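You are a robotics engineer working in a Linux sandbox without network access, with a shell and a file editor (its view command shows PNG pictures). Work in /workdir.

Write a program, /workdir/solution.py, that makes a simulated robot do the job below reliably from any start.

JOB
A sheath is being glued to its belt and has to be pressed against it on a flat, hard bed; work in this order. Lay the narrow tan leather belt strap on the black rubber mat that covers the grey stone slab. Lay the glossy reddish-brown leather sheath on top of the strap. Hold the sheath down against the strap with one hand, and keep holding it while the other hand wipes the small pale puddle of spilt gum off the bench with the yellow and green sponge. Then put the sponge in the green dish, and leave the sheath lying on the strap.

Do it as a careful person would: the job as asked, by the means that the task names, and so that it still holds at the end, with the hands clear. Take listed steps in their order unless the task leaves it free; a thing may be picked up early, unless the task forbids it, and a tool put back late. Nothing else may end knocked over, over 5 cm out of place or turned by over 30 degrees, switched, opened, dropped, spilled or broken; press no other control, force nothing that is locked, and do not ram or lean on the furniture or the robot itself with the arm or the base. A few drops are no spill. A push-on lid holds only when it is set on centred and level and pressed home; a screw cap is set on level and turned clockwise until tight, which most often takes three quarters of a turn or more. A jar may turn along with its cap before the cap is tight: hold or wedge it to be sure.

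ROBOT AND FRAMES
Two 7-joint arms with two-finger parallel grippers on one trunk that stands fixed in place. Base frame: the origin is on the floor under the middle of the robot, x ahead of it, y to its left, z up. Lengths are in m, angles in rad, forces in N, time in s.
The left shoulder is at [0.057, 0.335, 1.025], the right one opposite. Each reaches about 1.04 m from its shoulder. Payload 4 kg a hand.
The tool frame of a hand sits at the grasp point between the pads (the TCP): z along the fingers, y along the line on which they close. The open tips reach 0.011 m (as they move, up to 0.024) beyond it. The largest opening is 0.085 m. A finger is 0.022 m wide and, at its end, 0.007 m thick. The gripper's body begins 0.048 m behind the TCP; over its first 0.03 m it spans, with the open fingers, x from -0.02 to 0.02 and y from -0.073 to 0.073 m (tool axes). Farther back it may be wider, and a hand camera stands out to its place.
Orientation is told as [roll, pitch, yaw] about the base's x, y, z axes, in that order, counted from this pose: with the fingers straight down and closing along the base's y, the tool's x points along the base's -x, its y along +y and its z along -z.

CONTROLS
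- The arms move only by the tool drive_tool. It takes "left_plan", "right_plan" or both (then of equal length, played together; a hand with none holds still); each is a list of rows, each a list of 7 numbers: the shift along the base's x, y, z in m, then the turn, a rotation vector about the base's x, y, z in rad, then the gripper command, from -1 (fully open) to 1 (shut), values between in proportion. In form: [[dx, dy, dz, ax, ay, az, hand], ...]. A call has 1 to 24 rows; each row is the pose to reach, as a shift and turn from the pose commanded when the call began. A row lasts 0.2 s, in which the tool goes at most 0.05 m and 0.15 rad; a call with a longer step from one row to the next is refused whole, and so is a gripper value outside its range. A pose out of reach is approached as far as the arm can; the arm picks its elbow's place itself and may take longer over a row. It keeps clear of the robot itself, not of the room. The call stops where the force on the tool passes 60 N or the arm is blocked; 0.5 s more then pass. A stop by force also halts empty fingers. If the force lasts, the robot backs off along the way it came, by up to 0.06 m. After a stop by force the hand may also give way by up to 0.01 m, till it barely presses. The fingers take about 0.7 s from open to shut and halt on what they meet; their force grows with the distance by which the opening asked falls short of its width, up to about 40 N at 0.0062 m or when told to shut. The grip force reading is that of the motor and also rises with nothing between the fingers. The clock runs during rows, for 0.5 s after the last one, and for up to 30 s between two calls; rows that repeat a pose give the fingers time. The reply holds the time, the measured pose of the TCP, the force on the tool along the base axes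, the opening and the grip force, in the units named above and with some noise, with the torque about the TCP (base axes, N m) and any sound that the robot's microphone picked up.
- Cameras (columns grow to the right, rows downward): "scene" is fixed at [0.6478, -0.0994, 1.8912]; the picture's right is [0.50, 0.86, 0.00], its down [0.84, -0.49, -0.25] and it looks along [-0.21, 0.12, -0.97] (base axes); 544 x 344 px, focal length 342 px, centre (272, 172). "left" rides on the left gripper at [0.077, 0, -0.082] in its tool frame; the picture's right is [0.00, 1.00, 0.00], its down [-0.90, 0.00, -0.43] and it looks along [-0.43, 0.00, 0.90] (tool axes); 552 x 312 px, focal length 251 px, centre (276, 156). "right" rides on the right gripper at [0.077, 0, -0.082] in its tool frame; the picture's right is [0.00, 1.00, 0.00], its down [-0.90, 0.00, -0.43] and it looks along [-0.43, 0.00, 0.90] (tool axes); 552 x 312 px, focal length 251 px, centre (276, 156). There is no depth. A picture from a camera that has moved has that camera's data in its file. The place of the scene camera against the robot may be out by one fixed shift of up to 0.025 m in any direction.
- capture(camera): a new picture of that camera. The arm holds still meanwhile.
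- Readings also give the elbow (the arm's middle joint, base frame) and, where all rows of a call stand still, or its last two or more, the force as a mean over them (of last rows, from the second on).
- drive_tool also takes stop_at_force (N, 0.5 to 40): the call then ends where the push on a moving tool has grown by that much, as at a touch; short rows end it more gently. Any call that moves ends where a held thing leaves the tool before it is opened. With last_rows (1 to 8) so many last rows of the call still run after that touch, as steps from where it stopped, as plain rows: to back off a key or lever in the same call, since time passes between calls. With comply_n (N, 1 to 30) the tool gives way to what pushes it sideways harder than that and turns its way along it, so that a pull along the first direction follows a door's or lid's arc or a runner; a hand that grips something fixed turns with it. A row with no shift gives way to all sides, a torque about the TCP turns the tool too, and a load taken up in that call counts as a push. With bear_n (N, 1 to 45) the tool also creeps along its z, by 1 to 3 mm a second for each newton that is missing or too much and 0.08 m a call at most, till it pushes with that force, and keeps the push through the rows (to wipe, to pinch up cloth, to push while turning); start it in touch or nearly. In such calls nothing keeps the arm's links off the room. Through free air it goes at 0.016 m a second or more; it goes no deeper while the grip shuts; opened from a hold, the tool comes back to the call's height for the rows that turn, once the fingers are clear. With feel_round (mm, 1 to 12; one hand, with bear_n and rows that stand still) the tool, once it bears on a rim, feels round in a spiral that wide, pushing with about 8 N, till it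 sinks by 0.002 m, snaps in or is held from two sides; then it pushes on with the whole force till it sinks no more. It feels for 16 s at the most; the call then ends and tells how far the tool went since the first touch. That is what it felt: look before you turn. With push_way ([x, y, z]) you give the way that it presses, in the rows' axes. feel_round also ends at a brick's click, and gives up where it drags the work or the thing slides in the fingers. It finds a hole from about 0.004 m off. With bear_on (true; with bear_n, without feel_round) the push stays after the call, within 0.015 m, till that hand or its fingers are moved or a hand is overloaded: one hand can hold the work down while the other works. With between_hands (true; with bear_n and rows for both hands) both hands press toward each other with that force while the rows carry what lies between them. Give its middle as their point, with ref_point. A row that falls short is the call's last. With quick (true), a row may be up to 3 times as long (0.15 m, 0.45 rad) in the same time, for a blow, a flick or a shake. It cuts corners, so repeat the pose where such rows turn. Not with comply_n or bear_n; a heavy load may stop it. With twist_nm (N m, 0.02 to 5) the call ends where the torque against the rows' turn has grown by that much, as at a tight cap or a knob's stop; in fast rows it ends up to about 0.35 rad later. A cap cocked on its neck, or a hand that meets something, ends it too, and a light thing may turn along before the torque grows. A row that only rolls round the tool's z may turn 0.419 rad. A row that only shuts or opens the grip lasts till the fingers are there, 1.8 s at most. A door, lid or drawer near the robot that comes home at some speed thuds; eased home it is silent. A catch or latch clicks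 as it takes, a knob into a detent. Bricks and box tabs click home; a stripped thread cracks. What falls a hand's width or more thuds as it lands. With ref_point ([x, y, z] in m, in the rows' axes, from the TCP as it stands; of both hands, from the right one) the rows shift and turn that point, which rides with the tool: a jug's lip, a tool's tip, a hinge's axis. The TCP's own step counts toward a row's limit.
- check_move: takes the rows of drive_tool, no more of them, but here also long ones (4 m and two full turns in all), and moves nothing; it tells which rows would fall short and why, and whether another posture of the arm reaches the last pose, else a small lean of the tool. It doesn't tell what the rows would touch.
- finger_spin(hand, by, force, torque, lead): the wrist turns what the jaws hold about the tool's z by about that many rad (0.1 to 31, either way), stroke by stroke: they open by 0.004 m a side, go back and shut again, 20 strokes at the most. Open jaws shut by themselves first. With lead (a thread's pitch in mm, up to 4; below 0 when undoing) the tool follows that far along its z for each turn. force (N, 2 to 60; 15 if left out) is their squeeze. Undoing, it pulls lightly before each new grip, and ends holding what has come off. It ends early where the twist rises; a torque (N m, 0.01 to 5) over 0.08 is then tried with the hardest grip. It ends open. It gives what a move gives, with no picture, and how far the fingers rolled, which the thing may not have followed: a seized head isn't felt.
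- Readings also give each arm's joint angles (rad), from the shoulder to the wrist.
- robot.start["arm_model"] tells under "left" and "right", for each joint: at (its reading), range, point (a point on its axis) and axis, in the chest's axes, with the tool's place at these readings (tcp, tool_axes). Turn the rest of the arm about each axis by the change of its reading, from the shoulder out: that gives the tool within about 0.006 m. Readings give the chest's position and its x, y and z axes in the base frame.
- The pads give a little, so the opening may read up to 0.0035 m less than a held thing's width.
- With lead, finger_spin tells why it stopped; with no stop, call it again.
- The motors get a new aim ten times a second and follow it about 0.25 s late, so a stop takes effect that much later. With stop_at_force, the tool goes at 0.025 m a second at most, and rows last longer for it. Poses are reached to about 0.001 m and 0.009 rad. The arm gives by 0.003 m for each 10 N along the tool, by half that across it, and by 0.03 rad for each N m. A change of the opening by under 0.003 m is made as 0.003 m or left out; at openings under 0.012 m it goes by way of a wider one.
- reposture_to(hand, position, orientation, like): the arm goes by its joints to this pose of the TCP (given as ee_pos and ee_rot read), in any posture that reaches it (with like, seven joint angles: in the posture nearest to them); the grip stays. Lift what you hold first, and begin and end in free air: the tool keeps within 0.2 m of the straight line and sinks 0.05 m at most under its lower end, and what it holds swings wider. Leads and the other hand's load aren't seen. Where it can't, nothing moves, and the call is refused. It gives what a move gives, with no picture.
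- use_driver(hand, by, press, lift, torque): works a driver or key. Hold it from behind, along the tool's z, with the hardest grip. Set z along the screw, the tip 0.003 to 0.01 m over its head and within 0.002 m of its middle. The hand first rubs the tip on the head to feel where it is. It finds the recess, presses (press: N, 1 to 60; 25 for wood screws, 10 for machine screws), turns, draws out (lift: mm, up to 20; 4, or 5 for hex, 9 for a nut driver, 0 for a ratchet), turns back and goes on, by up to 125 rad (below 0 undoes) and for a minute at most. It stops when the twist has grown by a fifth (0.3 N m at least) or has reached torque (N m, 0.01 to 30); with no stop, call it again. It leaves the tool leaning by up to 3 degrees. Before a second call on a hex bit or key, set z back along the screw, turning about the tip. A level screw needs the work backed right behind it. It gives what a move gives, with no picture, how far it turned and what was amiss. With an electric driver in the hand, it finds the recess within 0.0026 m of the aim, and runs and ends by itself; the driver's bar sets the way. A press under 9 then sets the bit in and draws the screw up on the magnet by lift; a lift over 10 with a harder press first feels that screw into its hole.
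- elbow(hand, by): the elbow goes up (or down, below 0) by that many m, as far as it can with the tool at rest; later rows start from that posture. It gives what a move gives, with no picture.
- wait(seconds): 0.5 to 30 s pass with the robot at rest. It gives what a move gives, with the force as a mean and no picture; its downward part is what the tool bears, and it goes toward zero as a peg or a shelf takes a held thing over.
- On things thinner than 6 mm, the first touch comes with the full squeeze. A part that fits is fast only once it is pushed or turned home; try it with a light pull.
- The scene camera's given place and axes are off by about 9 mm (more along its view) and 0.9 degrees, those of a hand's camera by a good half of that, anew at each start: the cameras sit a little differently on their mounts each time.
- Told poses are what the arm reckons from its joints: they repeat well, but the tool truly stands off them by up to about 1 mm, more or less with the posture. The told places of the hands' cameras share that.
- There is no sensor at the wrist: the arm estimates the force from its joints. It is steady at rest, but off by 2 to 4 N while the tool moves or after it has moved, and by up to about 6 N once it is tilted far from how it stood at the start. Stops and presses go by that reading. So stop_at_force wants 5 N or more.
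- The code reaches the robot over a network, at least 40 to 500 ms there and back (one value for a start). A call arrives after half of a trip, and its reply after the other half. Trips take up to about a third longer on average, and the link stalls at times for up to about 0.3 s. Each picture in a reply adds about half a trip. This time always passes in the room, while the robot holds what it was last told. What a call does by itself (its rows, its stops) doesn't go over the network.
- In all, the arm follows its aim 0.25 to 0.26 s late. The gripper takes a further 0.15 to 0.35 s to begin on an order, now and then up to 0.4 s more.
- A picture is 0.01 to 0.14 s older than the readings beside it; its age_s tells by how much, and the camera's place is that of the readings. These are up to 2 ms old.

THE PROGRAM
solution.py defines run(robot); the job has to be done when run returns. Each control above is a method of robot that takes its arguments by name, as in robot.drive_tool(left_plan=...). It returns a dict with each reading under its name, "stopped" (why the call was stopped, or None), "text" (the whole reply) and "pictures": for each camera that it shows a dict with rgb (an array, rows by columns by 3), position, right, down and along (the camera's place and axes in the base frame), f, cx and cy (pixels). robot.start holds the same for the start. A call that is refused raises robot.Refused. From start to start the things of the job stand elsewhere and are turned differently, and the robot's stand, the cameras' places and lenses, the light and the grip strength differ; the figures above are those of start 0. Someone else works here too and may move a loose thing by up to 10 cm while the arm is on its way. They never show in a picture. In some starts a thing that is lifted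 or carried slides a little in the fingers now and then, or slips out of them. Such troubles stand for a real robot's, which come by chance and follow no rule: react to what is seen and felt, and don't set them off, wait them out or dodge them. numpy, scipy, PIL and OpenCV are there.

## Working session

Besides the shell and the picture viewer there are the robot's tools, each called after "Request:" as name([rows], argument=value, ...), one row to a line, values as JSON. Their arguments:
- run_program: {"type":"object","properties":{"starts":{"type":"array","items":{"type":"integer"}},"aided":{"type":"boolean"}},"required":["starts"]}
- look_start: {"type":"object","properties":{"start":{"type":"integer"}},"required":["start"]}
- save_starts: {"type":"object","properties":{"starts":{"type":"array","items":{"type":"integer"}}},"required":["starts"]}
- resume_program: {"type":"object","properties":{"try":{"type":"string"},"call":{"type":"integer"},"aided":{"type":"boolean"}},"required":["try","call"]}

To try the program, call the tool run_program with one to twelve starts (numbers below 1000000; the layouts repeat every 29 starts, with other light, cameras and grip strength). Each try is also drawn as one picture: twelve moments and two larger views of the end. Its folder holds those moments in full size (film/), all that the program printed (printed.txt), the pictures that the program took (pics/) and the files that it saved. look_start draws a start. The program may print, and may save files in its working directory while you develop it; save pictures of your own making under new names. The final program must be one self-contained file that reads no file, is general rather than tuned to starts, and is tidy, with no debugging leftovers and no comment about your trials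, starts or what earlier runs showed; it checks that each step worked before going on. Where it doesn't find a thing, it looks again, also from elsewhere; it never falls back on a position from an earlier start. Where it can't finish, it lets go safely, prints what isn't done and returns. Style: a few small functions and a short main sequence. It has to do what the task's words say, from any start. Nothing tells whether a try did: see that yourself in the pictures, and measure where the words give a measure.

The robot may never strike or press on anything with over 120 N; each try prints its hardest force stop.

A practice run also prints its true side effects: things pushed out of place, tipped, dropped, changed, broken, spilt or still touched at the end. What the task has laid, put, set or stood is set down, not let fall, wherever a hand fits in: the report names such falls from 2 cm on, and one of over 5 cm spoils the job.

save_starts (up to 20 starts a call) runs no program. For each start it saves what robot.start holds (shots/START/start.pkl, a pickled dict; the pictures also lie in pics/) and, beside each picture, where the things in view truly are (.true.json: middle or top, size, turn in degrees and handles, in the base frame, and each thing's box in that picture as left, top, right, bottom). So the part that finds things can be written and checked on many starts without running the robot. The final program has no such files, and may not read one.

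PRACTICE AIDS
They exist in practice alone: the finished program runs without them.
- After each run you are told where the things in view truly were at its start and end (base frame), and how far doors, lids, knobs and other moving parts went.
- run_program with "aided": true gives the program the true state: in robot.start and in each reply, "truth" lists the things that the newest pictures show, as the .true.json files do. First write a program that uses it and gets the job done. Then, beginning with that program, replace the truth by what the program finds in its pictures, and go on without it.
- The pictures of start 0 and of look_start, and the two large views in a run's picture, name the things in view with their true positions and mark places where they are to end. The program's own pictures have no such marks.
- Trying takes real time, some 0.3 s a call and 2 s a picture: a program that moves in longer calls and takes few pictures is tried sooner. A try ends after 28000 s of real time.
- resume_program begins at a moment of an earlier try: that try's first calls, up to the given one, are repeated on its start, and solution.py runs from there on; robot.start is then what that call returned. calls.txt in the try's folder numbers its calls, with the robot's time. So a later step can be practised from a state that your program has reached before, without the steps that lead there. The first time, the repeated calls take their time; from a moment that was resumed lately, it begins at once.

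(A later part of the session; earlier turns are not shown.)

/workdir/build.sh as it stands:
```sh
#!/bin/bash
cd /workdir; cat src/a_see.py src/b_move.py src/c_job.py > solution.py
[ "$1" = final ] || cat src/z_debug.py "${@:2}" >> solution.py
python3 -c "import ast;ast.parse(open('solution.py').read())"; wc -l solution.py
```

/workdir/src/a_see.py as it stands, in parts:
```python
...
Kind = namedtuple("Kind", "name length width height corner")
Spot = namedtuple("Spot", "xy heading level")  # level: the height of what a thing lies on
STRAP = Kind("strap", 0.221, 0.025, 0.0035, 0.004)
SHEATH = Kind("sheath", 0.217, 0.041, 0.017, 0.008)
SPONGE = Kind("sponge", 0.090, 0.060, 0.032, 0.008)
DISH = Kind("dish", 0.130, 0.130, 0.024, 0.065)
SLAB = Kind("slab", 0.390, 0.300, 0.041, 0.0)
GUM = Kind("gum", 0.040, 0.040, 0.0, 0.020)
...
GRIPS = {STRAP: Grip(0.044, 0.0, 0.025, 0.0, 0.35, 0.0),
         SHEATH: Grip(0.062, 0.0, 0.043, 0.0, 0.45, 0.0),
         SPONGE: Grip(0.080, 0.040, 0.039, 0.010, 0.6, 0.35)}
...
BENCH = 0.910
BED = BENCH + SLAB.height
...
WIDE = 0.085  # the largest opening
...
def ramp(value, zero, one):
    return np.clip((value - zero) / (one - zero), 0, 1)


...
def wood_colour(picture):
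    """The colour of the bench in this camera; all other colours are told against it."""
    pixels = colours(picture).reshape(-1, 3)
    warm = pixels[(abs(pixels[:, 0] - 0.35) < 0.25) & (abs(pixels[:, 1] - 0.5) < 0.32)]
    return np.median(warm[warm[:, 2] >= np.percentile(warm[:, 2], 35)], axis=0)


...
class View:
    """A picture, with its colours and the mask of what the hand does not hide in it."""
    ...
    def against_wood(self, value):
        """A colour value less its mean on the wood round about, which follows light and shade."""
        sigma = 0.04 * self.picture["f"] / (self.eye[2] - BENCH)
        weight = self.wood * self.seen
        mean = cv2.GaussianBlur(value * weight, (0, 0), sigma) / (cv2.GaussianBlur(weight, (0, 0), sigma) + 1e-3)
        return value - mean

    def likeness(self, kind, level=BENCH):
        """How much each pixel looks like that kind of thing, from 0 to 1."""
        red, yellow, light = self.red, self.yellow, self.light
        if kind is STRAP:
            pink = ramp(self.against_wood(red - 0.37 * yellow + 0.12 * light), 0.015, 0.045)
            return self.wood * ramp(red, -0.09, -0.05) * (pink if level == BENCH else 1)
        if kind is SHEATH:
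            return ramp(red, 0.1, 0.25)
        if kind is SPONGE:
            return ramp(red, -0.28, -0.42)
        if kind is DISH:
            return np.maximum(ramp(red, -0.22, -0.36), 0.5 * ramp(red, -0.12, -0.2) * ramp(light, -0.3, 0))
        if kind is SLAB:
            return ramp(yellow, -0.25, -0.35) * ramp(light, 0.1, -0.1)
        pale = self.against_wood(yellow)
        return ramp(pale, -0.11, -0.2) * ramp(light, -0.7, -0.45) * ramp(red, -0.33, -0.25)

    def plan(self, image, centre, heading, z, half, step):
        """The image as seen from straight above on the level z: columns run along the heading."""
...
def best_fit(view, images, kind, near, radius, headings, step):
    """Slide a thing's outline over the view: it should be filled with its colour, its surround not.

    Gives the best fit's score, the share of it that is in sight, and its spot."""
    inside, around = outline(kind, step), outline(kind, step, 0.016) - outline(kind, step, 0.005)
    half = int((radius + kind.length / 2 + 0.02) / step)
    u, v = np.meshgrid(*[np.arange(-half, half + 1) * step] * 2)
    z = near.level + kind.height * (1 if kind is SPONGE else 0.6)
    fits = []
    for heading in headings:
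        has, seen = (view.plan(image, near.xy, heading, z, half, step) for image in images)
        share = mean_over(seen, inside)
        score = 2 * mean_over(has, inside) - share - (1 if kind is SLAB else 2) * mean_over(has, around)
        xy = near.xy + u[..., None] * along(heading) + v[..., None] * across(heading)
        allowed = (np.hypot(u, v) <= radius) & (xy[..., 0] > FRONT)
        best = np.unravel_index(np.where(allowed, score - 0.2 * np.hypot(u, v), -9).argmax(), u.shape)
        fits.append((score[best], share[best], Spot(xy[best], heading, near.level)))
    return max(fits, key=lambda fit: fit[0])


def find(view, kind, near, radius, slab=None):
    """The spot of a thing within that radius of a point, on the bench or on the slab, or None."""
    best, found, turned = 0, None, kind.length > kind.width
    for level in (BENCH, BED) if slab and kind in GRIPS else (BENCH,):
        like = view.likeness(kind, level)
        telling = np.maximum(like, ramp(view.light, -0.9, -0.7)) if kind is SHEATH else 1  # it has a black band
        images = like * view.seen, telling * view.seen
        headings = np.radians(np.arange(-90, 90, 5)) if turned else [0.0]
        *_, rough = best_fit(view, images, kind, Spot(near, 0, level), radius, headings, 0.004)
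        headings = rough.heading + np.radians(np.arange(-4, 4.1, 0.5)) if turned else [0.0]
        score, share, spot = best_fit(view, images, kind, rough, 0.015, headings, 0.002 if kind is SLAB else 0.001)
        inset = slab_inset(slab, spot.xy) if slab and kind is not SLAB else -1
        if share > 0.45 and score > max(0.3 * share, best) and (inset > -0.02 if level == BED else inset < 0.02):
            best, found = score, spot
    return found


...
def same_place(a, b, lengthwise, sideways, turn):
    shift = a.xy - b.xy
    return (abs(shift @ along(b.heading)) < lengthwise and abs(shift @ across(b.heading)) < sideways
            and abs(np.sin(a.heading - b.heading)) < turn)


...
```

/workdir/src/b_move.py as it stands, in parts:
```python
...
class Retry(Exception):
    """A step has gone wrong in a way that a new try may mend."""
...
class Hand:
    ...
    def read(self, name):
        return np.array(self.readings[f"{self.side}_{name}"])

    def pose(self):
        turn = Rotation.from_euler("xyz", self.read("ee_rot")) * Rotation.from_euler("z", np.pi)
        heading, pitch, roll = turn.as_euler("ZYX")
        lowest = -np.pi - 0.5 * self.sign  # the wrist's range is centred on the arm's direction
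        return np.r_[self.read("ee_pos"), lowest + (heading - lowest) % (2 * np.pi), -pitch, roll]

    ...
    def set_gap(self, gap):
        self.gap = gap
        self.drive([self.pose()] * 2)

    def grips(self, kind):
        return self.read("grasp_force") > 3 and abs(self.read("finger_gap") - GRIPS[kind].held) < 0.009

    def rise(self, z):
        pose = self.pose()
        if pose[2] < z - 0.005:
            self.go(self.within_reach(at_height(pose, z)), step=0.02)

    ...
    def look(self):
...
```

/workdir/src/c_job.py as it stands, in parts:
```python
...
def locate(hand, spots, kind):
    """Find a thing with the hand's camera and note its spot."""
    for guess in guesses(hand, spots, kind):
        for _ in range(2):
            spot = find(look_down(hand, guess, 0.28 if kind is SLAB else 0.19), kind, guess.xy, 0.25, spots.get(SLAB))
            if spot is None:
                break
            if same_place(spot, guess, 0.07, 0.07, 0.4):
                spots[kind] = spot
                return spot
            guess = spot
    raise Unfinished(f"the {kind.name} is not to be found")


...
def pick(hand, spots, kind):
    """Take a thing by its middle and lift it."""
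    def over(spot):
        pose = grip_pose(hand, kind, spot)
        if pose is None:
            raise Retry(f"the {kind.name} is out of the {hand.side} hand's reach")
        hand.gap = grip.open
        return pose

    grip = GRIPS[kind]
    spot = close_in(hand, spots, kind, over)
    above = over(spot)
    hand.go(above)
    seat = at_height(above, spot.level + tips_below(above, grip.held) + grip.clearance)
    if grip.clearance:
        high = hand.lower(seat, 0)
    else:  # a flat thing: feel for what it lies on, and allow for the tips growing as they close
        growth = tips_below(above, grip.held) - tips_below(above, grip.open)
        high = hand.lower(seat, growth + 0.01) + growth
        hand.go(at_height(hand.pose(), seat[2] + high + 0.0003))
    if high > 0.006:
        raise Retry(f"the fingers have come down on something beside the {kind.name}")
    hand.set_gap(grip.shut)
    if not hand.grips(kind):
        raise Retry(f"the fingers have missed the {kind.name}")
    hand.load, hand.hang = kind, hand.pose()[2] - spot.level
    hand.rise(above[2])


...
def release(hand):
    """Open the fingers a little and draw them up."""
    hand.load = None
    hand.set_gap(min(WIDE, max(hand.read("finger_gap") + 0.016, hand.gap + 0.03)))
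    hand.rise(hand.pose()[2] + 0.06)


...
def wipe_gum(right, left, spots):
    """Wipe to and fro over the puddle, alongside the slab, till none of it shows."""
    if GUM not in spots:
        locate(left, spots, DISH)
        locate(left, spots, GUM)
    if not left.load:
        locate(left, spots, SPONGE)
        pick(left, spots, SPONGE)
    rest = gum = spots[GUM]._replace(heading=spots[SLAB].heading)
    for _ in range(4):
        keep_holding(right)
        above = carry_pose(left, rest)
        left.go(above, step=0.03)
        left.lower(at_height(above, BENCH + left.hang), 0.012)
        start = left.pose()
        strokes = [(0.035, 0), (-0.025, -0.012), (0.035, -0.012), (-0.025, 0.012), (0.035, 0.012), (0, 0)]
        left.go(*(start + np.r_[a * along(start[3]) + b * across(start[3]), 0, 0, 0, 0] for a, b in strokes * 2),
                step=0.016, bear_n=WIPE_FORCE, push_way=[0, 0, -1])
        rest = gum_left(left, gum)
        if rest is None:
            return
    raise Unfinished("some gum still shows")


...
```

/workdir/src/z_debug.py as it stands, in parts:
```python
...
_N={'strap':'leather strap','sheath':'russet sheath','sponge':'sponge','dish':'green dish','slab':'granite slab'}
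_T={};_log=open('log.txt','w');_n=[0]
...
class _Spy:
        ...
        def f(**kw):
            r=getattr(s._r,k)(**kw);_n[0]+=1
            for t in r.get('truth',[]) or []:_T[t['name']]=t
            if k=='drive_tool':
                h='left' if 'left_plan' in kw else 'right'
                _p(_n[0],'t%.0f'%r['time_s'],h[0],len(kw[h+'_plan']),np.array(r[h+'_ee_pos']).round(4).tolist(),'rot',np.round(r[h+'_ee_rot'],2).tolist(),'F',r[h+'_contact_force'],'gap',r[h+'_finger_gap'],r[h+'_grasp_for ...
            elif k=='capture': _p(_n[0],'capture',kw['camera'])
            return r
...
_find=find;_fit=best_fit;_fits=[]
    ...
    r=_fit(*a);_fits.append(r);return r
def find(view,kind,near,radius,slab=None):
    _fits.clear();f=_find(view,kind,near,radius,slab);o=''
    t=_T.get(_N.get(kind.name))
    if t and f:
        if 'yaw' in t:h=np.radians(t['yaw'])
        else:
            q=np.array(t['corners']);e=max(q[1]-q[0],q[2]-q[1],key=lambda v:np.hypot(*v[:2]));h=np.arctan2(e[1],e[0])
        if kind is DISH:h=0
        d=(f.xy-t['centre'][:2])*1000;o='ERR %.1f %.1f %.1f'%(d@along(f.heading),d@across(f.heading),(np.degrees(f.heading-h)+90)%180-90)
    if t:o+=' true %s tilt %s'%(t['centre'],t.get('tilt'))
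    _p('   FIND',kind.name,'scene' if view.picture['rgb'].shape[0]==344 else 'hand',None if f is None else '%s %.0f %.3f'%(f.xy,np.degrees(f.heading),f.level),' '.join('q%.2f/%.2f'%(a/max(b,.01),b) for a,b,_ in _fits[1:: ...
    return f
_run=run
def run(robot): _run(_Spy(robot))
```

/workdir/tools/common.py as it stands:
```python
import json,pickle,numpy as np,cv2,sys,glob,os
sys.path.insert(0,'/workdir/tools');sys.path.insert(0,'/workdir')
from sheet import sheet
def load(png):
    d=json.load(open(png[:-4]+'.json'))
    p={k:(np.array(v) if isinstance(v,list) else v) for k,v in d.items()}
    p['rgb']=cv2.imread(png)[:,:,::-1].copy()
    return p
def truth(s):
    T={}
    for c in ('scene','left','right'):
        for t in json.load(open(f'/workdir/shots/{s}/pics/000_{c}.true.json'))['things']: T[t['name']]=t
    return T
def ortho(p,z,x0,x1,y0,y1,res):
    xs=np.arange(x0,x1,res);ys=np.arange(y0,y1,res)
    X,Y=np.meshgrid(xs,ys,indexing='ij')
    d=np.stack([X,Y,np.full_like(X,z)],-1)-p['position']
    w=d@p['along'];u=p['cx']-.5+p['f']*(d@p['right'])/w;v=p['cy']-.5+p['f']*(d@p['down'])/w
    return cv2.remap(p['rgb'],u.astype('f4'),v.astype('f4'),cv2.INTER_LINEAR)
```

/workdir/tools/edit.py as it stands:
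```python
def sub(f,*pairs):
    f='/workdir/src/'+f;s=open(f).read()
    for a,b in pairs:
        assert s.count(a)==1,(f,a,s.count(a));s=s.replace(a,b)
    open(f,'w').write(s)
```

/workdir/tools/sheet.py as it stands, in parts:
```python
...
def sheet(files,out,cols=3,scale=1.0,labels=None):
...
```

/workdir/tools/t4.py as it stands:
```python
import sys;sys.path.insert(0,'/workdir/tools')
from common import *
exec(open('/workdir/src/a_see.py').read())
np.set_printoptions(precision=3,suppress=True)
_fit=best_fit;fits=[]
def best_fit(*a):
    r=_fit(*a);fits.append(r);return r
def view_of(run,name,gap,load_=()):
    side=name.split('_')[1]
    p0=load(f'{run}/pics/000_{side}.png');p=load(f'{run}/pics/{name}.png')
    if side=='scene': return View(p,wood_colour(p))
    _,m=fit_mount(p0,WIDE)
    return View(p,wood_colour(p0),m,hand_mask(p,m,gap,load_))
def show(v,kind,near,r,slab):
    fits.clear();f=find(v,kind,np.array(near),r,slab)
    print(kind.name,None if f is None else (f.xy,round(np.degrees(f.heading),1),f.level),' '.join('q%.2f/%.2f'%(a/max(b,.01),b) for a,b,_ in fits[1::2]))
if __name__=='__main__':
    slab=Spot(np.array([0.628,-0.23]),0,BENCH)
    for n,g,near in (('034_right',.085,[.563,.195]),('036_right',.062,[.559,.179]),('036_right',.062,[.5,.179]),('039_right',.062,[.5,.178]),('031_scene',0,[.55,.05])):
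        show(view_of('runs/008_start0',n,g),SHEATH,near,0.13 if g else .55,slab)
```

View /workdir/view/a.png

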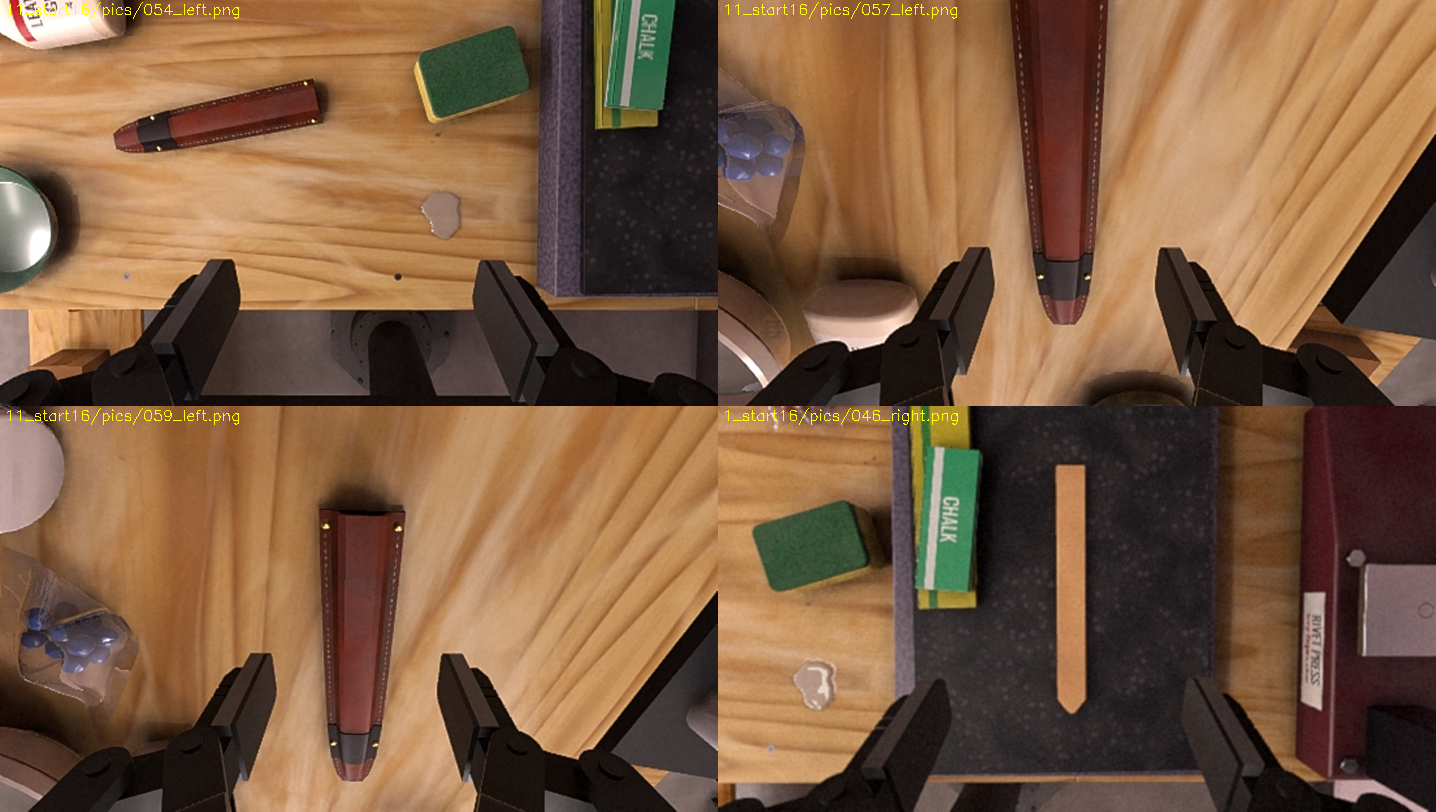

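```bash
cd /workdir && python3 - <<'E'
import sys;sys.path.insert(0,'tools')
from edit import sub
sub('a_see.py',
('''SHEATH = Kind("sheath", 0.217, 0.041, 0.017, 0.008)''','''SHEATH = Kind("sheath", 0.217, 0.041, 0.017, 0.014)'''),
('''        if kind is SHEATH:
            return ramp(red, 0.1, 0.25)
''','''        if kind is SHEATH:  # its black band and its gloss are not red, but no wood either
            return np.maximum(ramp(red, 0.1, 0.25), 0.62 * (1 - self.wood) * (level == BENCH))
'''),
('''            return ramp(red, -0.28, -0.42)
''','''            return ramp(red, -0.28, -0.42) * ramp(yellow - red, 0.3, 0.48)
'''),
('''        telling = np.maximum(like, ramp(view.light, -0.9, -0.7)) if kind is SHEATH else 1  # it has a black band
''','''        telling = np.maximum(like, view.wood) if (kind, level) == (SHEATH, BED) else 1  # its band is like the mat
'''),
('(1 if kind is SPONGE else 0.6)','(0.6 if kind in (SHEATH, SLAB) else 1)'),
('def find(view, kind, near, radius, slab=None):','def find(view, kind, near, radius, slab=None, in_sight=0.45):'),
('share > 0.45 and','share > in_sight and'),
)
sub('c_job.py',
('''    if high > 0.006:
        raise Retry(f"the fingers have come down on something beside the {kind.name}")
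    hand.set_gap(grip.shut)
    if not hand.grips(kind):
        raise Retry(f"the fingers have missed the {kind.name}")
    hand.load, hand.hang = kind, hand.pose()[2] - spot.level
''','''    if high > max(0.006, 0.45 * kind.height):
        raise Retry(f"the fingers have come down on something beside the {kind.name}")
    last_seen = find(hand.look(), kind, spot.xy, 0.11, spots[SLAB], in_sight=0.25)
    if last_seen and not same_place(last_seen, spot, 0.03, 0.015, 0.3):
        raise Retry(f"the {kind.name} has been moved")
    hand.hang = hand.pose()[2] - spot.level
    if not hand.grasp(kind):
        raise Retry(f"the fingers have missed the {kind.name}")
'''),
('''    """Open the fingers a little and draw them up."""
    hand.load = None
    hand.set_gap(min(WIDE, max(hand.read("finger_gap") + 0.016, hand.gap + 0.03)))
    hand.rise(hand.pose()[2] + 0.06)
''','''    """Open the fingers till they are clear of what they hold, and draw them up."""
    gap = WIDE if hand.load is SPONGE else min(WIDE, max(hand.read("finger_gap") + 0.016, 0.03))
    hand.load = None
    hand.set_gap(gap)
    hand.rise(hand.pose()[2] + 0.045)
'''),
('''    spots[kind] = spot
    release(hand)
''','''    spots[kind] = spot
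    release(hand)
    if kind is SPONGE and hand.grasp(kind):
        raise Retry("the sponge has clung to a finger")
'''),
('''    locate(left, spots, DISH)


def leave''','''    dish = locate(left, spots, DISH)
    sponge = find(left.view, SPONGE, dish.xy, 0.1)
    if sponge is None or np.linalg.norm(sponge.xy - dish.xy) > 0.02:
        raise Retry("the sponge does not lie in the dish")


def leave'''),
)
sub('b_move.py',
('''    def rise(self, z):''','''    def grasp(self, kind):
        """Close the fingers. Tells whether they hold that kind of thing."""
        self.set_gap(GRIPS[kind].shut)
        self.load = kind if self.grips(kind) else None
        return self.load is kind

    def rise(self, z):'''))
sub('z_debug.py',
('''def find(view,kind,near,radius,slab=None):
    _fits.clear();f=_find(view,kind,near,radius,slab);o=''
    t=_T.get(_N.get(kind.name))
''','''import pickle as _pk
def find(view,kind,near,radius,slab=None,in_sight=0.45):
    _fits.clear();f=_find(view,kind,near,radius,slab,in_sight);o=''
    t=_T.get(_N.get(kind.name))
    _pk.dump(dict(args=view._args,kind=kind.name,near=near,radius=radius,slab=slab and tuple(slab),in_sight=in_sight,truth=t,found=f and tuple(f)),open('find_%03d_%s.pkl'%(_n[0],kind.name),'wb'))
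    if kind in (GUM,SPONGE) and f:
        g=view.plan(view.against_wood(view.yellow) if kind is GUM else view.yellow-view.red,f.xy,0,BENCH+kind.height,10,.001);o='col %.2f '%np.median(g)
'''),
("o='ERR %.1f","o+='ERR %.1f"),
('_run=run','''_vi=View.__init__
def _vinit(s,*a): _vi(s,*a);s._args=a
View.__init__=_vinit
_run=run'''))
E
cat > tools/t8.py <<'E'
from t4 import *
slab=Spot(np.array([0.628,-0.23]),0,BENCH)
for n,g,near in (('034_right',.085,[.563,.195]),('036_right',.062,[.559,.179]),('036_right',.062,[.5,.179]),('039_right',.062,[.5,.178]),('031_scene',0,[.55,.05])):
    show(view_of('runs/008_start0',n,g),SHEATH,near,0.13 if g else .55,slab)
for n,g,near in (('057_left',.062,[.6,.254]),('059_left',.062,[.621,.197]),('076_right',.062,[.54,.09]),('095_right',.085,[.61,-.24]),('047_scene',0,[.55,.05])):
    show(view_of('runs/011_start16',n,g),SHEATH,near,0.13 if g else .55,slab)
N={STRAP:'leather strap',SHEATH:'russet sheath',SPONGE:'sponge',DISH:'green dish'}
for s in range(29):
    T=truth(s);p=load(f'shots/{s}/pics/000_scene.png');v=View(p,wood_colour(p));o='%2d'%s
    for k in (SHEATH,SPONGE,DISH):
        fits.clear();f=find(v,k,np.array([.55,.05]),.55);a,b,_=fits[1]
        o+=' | %s %s q%.2f'%(k.name,None if f is None else ((f.xy-T[N[k]]['centre'][:2])*1000).round(),a/b)
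    print(o)
E
python3 tools/t8.py; ./build.sh dev
```

```text
sheath (array([0.56, 0.18]), np.float64(-0.5), 0.91) q0.70/1.00 q0.31/0.89
sheath (array([0.558, 0.179]), np.float64(-0.5), 0.91) q0.71/1.00 q0.41/0.69
sheath (array([0.558, 0.179]), np.float64(-0.5), 0.91) q0.71/1.00 q0.51/0.58
sheath (array([0.559, 0.179]), np.float64(0.0), 0.91) q0.86/0.76 q0.55/0.54
sheath (array([0.563, 0.195]), np.float64(-0.5), 0.91) q0.71/1.00 q0.70/0.88
sheath (array([0.61 , 0.245]), np.float64(-77.5), 0.91) q0.66/0.90 q0.56/0.48
sheath (array([0.609, 0.245]), np.float64(-78.0), 0.91) q0.51/1.00 q0.15/0.62
sheath (array([0.48 , 0.093]), np.float64(-1.0), 0.91) q0.37/1.00 q0.52/0.58
sheath (array([ 0.614, -0.241]), np.float64(2.0), 0.9510000000000001) q-0.35/1.00 q0.97/0.83
sheath (array([0.614, 0.21 ]), np.float64(-78.5), 0.91) q0.73/1.00 q0.72/0.90
 0 | sheath [ 3. 15.] q0.69 | sponge [ 5. 14.] q0.94 | dish [ 7. 15.] q0.59
 1 | sheath [12.  2.] q0.44 | sponge [11.  2.] q0.92 | dish [11.  0.] q0.44
 2 | sheath [45.  3.] q0.72 | sponge [45.  2.] q0.97 | dish [47.  2.] q0.76
 3 | sheath [ 5. 15.] q0.71 | sponge [ 9. 10.] q0.99 | dish [ 8. 19.] q0.74
 4 | sheath [-5.  4.] q0.66 | sponge [0. 5.] q0.93 | dish [-3.  3.] q0.38
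 5 | sheath [ 7. 39.] q0.69 | sponge [11. 38.] q0.98 | dish [ 9. 39.] q0.71
 6 | sheath [-16.  -2.] q0.75 | sponge [-13.  -3.] q0.95 | dish [-12.   0.] q0.73
 7 | sheath [-28.   7.] q0.71 | sponge [-24.   3.] q0.98 | dish [-25.   7.] q0.77
 8 | sheath [-6.  6.] q0.77 | sponge [-0.  2.] q0.99 | dish [-4. 14.] q0.67
 9 | sheath [ -8. -16.] q0.78 | sponge [ -5. -20.] q0.99 | dish [ -3. -15.] q0.80
10 | sheath [-11.  11.] q0.72 | sponge [-9. 12.] q0.92 | dish [-8.  9.] q0.52
11 | sheath [24.  7.] q0.69 | sponge [22.  1.] q0.97 | dish [21. 10.] q0.84
12 | sheath [-13.   6.] q0.64 | sponge [-11.   8.] q0.83 | dish [-11.   1.] q0.46
13 | sheath [ 15. -11.] q0.44 | sponge [ 13. -12.] q1.00 | dish [12. -7.] q0.60
14 | sheath [ 14. -20.] q0.76 | sponge [ 17. -21.] q0.99 | dish [ 20. -20.] q0.72
15 | sheath [11. -5.] q0.62 | sponge [14. -4.] q0.99 | dish [10. -6.] q0.74
16 | sheath [  8. -47.] q0.71 | sponge [  7. -52.] q0.97 | dish [  8. -40.] q0.73
17 | sheath [12. 10.] q0.57 | sponge [15.  8.] q0.97 | dish [16. 14.] q0.60
18 | sheath [-4.  9.] q0.61 | sponge [-2.  5.] q0.95 | dish [-1. 12.] q0.90
19 | sheath [-8.  2.] q0.60 | sponge [-10.   3.] q0.95 | dish [-13.   2.] q0.65
20 | sheath [ 6. 14.] q0.75 | sponge [ 9. 15.] q0.99 | dish [10. 12.] q0.69
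21 | sheath [ 4. 16.] q0.65 | sponge [-3.  8.] q1.00 | dish [ 0. 18.] q0.84
22 | sheath [ 6. -9.] q0.69 | sponge [  8. -10.] q0.92 | dish [ 7. -9.] q0.83
23 | sheath [-11.  23.] q0.66 | sponge [-5. 21.] q0.98 | dish [-9. 27.] q0.53
24 | sheath [ -9. -12.] q0.71 | sponge [ -6. -20.] q0.98 | dish [-4. -2.] q0.90
25 | sheath [ 6. 10.] q0.72 | sponge [12.  7.] q0.97 | dish [ 6. 16.] q0.62
26 | sheath [7. 3.] q0.64 | sponge [11.  1.] q0.96 | dish [7. 6.] q0.88
27 | sheath [32. -3.] q0.68 | sponge [29. -5.] q0.98 | dish [28. -5.] q0.69
28 | sheath [-5.  7.] q0.74 | sponge [0. 5.] q0.99 | dish [-3. 10.] q0.82
722 solution.py
```

```bash
cd /workdir && python3 - <<'E'
import sys;sys.path.insert(0,'tools')
from edit import sub
sub('a_see.py',
('''0.017, 0.014)''','''0.017, 0.020)'''),
('''        if kind is SHEATH:  # its black band and its gloss are not red, but no wood either
            return np.maximum(ramp(red, 0.1, 0.25), 0.62 * (1 - self.wood) * (level == BENCH))
''','''        if kind is SHEATH:
            return ramp(red, 0.1, 0.25)
'''),
('''if (kind, level) == (SHEATH, BED) else 1  # its band is like the mat''','''if kind is SHEATH else 1  # its band and gloss tell nothing'''),
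('score - 0.2 * np.hypot(u, v)','score - min(0.15 / radius, 1.2) * np.hypot(u, v)'))
E
python3 tools/t8.py | head -14
cat > tools/t9.py <<'E'
from t4 import *
ims=[]
for run,n,g in (('runs/011_start16','057_left',.062),('runs/011_start16','059_left',.062),('runs/011_start16','076_right',.062),('runs/008_start0','036_right',.062)):
    v=view_of(run,n,g)
    ims+=[v.picture['rgb'][:,:,::-1],np.uint8(np.dstack([v.seen*.3,v.wood*v.seen*.6,v.likeness(SHEATH)*v.seen])*255),cv2.applyColorMap(np.uint8(ramp(v.red-.5*v.yellow,-.1,.5)*255),cv2.COLORMAP_JET)]
sheet(ims,'view/a.png',3,1)
E
python3 tools/t9.py
```

```text
sheath (array([0.559, 0.18 ]), np.float64(-0.5), 0.91) q0.83/0.86 q0.34/0.89
sheath (array([0.558, 0.179]), np.float64(-0.5), 0.91) q0.88/0.81 q0.42/0.71
sheath (array([0.558, 0.179]), np.float64(-0.5), 0.91) q0.88/0.81 q0.52/0.58
sheath (array([0.557, 0.179]), np.float64(0.0), 0.91) q0.93/0.72 q0.57/0.55
sheath (array([0.562, 0.195]), np.float64(-0.5), 0.91) q0.84/0.88 q0.74/0.88
sheath (array([0.61 , 0.244]), np.float64(-77.5), 0.91) q0.85/0.72 q0.57/0.49
sheath (array([0.61 , 0.243]), np.float64(-78.0), 0.91) q0.79/0.71 q0.16/0.63
sheath (array([0.479, 0.093]), np.float64(-1.0), 0.91) q0.88/0.80 q0.53/0.59
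sheath (array([ 0.614, -0.241]), np.float64(2.0), 0.9510000000000001) q0.83/0.88 q0.96/0.83
sheath (array([0.615, 0.209]), np.float64(-79.0), 0.91) q0.82/0.90 q0.74/0.90
 0 | sheath [ 2. 15.] q0.82 | sponge [ 4. 13.] q0.94 | dish [ 7. 15.] q0.59
 1 | sheath [6. 2.] q0.77 | sponge [11.  2.] q0.92 | dish [11.  0.] q0.44
 2 | sheath [44.  3.] q0.84 | sponge [45.  2.] q0.97 | dish [47.  2.] q0.76
 3 | sheath [ 5. 15.] q0.85 | sponge [ 9. 10.] q0.99 | dish [ 9. 19.] q0.74
```

View /workdir/view/a.png

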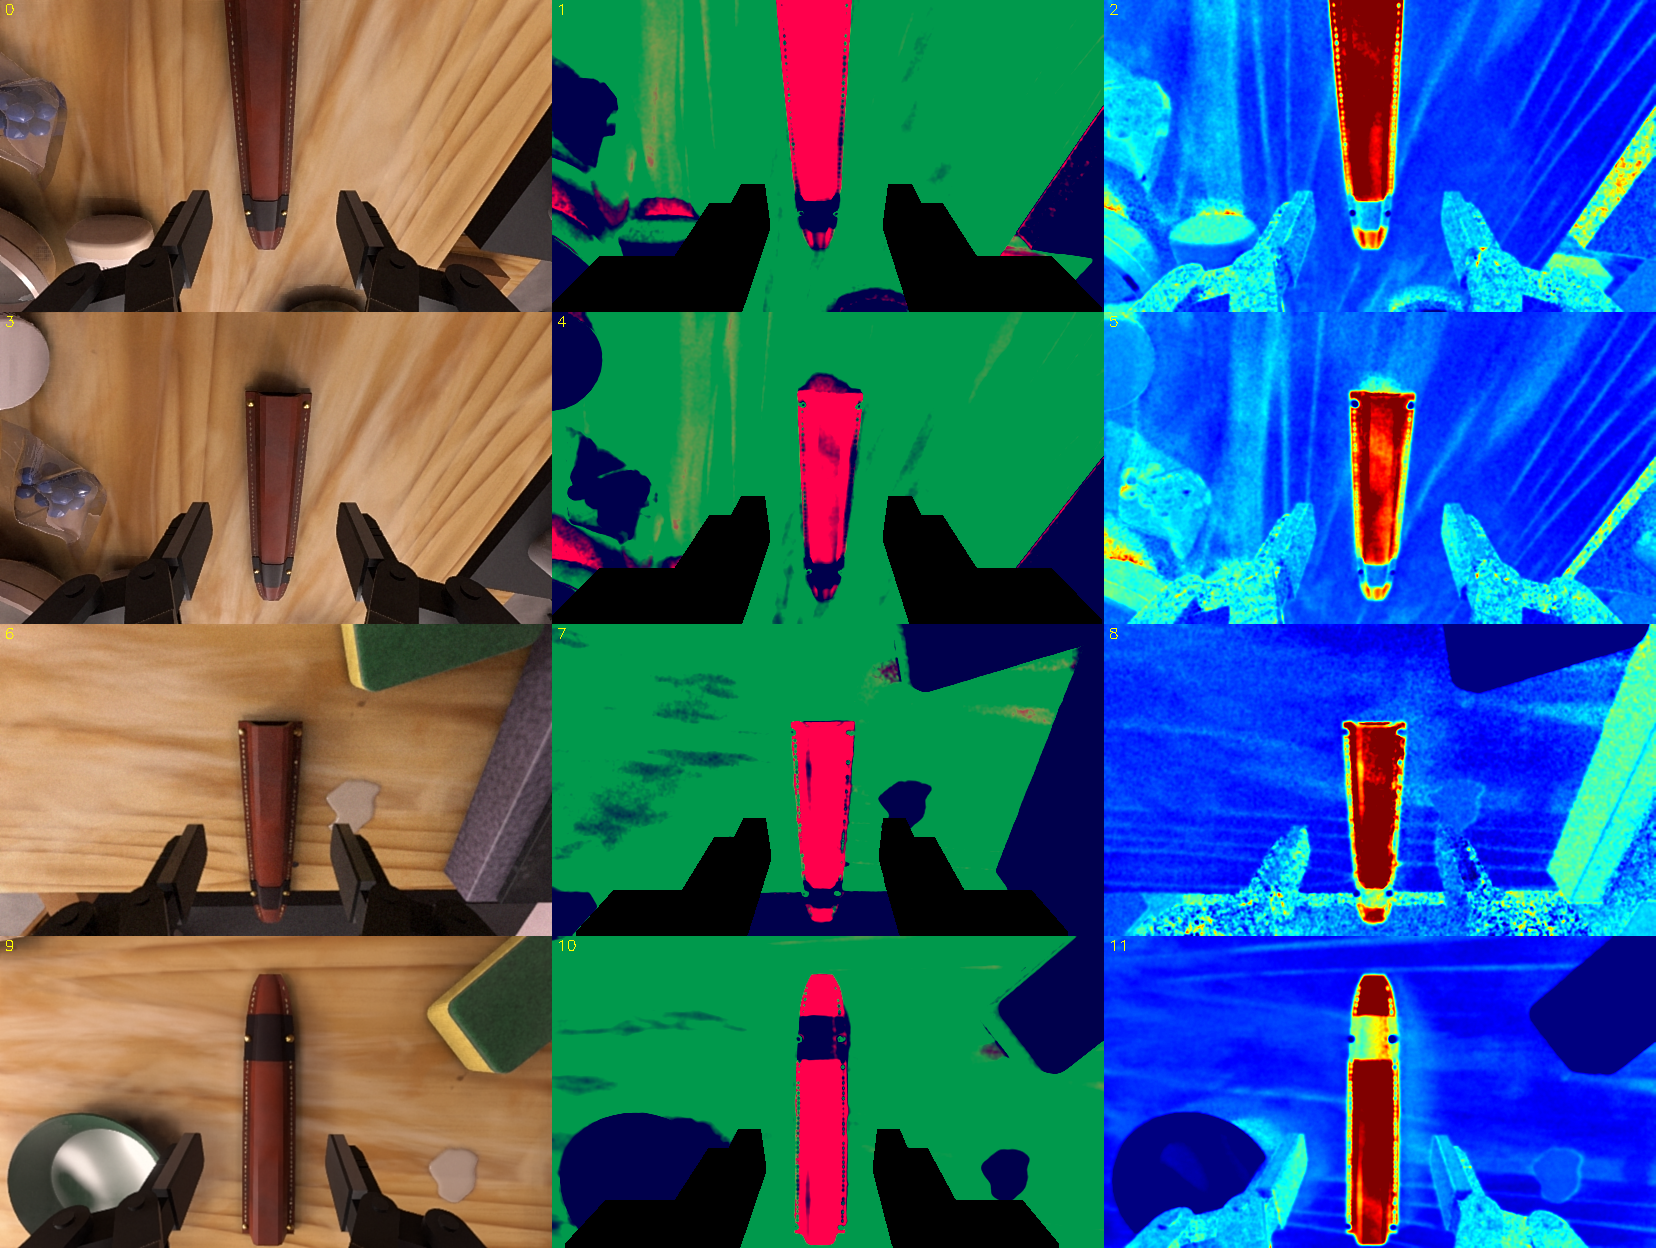

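```bash
cd /workdir && python3 - <<'E'
import sys;sys.path.insert(0,'tools')
from edit import sub
sub('a_see.py',('''            return ramp(red, 0.1, 0.25)
''','''            return ramp(red - 0.4 * yellow, 0.17, 0.3) * ramp(red, -0.02, 0.1)
'''))
E
python3 tools/t8.py | cut -c1-110 | awk 'NR<11 || NR%3==0'; ./build.sh dev
cat > tools/sum.py <<'E'
import sys,re,glob
for run in sys.argv[1:]:
    print('==',run,'|',open(run+'/printed.txt').read().strip().replace('\n',' / ')[:400])
    for l in open(run+'/log.txt'):
        if 'FIND' not in l: 
            if 'stopped' in l and 'touch' not in l: print('  ',l[:200].strip())
            continue
        m=re.search(r'ERR (\S+) (\S+) (\S+)',l);hand=' hand ' in l
        q=max(float(a) for a in re.findall(r'q(-?[\d.]+)/',l))
        c=re.search(r'col (\S+)',l)
        if 'None' in l.split('true')[0] or q<0.5 or (m and hand and (abs(float(m[1]))>12 or abs(float(m[2]))>4.5 or abs(float(m[3]))>2.5)) or (c and abs(float(c[1]))<(0.27 if 'gum' in l else 0.6)): print(l.rstrip()[:150])
E
```

```text
sheath (array([0.559, 0.18 ]), np.float64(-0.5), 0.91) q0.83/0.89 q0.34/0.91
sheath (array([0.558, 0.179]), np.float64(-0.5), 0.91) q0.89/0.85 q0.43/0.73
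sheath (array([0.558, 0.179]), np.float64(-0.5), 0.91) q0.89/0.85 q0.49/0.59
sheath (array([0.558, 0.179]), np.float64(0.0), 0.91) q0.94/0.73 q0.58/0.56
sheath (array([0.562, 0.195]), np.float64(-0.5), 0.91) q0.83/0.88 q0.71/0.88
sheath (array([0.609, 0.248]), np.float64(-77.5), 0.91) q0.84/0.77 q0.59/0.50
sheath (array([0.61 , 0.244]), np.float64(-78.0), 0.91) q0.82/0.78 q0.20/0.66
sheath (array([0.478, 0.093]), np.float64(-1.0), 0.91) q0.89/0.82 q0.54/0.60
sheath (array([ 0.614, -0.24 ]), np.float64(1.5), 0.9510000000000001) q0.72/0.90 q0.93/0.87
sheath (array([0.614, 0.21 ]), np.float64(-78.5), 0.91) q0.81/0.90 q0.71/0.89
 1 | sheath [6. 2.] q0.75 | sponge [11.  2.] q0.92 | dish [11.  0.] q0.44
 4 | sheath [-5.  4.] q0.78 | sponge [-1.  6.] q0.93 | dish [-3.  4.] q0.38
 7 | sheath [-28.   7.] q0.81 | sponge [-24.   3.] q0.98 | dish [-25.   7.] q0.77
10 | sheath [-12.  10.] q0.84 | sponge [-9. 13.] q0.92 | dish [-8.  9.] q0.52
13 | sheath [ 13. -10.] q0.90 | sponge [ 13. -12.] q1.00 | dish [12. -8.] q0.60
16 | sheath [  9. -48.] q0.79 | sponge [  8. -53.] q0.97 | dish [  8. -40.] q0.73
19 | sheath [-8.  2.] q0.73 | sponge [-10.   3.] q0.95 | dish [-13.   3.] q0.65
22 | sheath [ 5. -8.] q0.75 | sponge [  8. -10.] q0.92 | dish [ 7. -9.] q0.83
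25 | sheath [ 5. 10.] q0.83 | sponge [12.  7.] q0.97 | dish [ 6. 16.] q0.62
28 | sheath [-6.  7.] q0.85 | sponge [0. 5.] q0.99 | dish [-3. 10.] q0.82
722 solution.py
```

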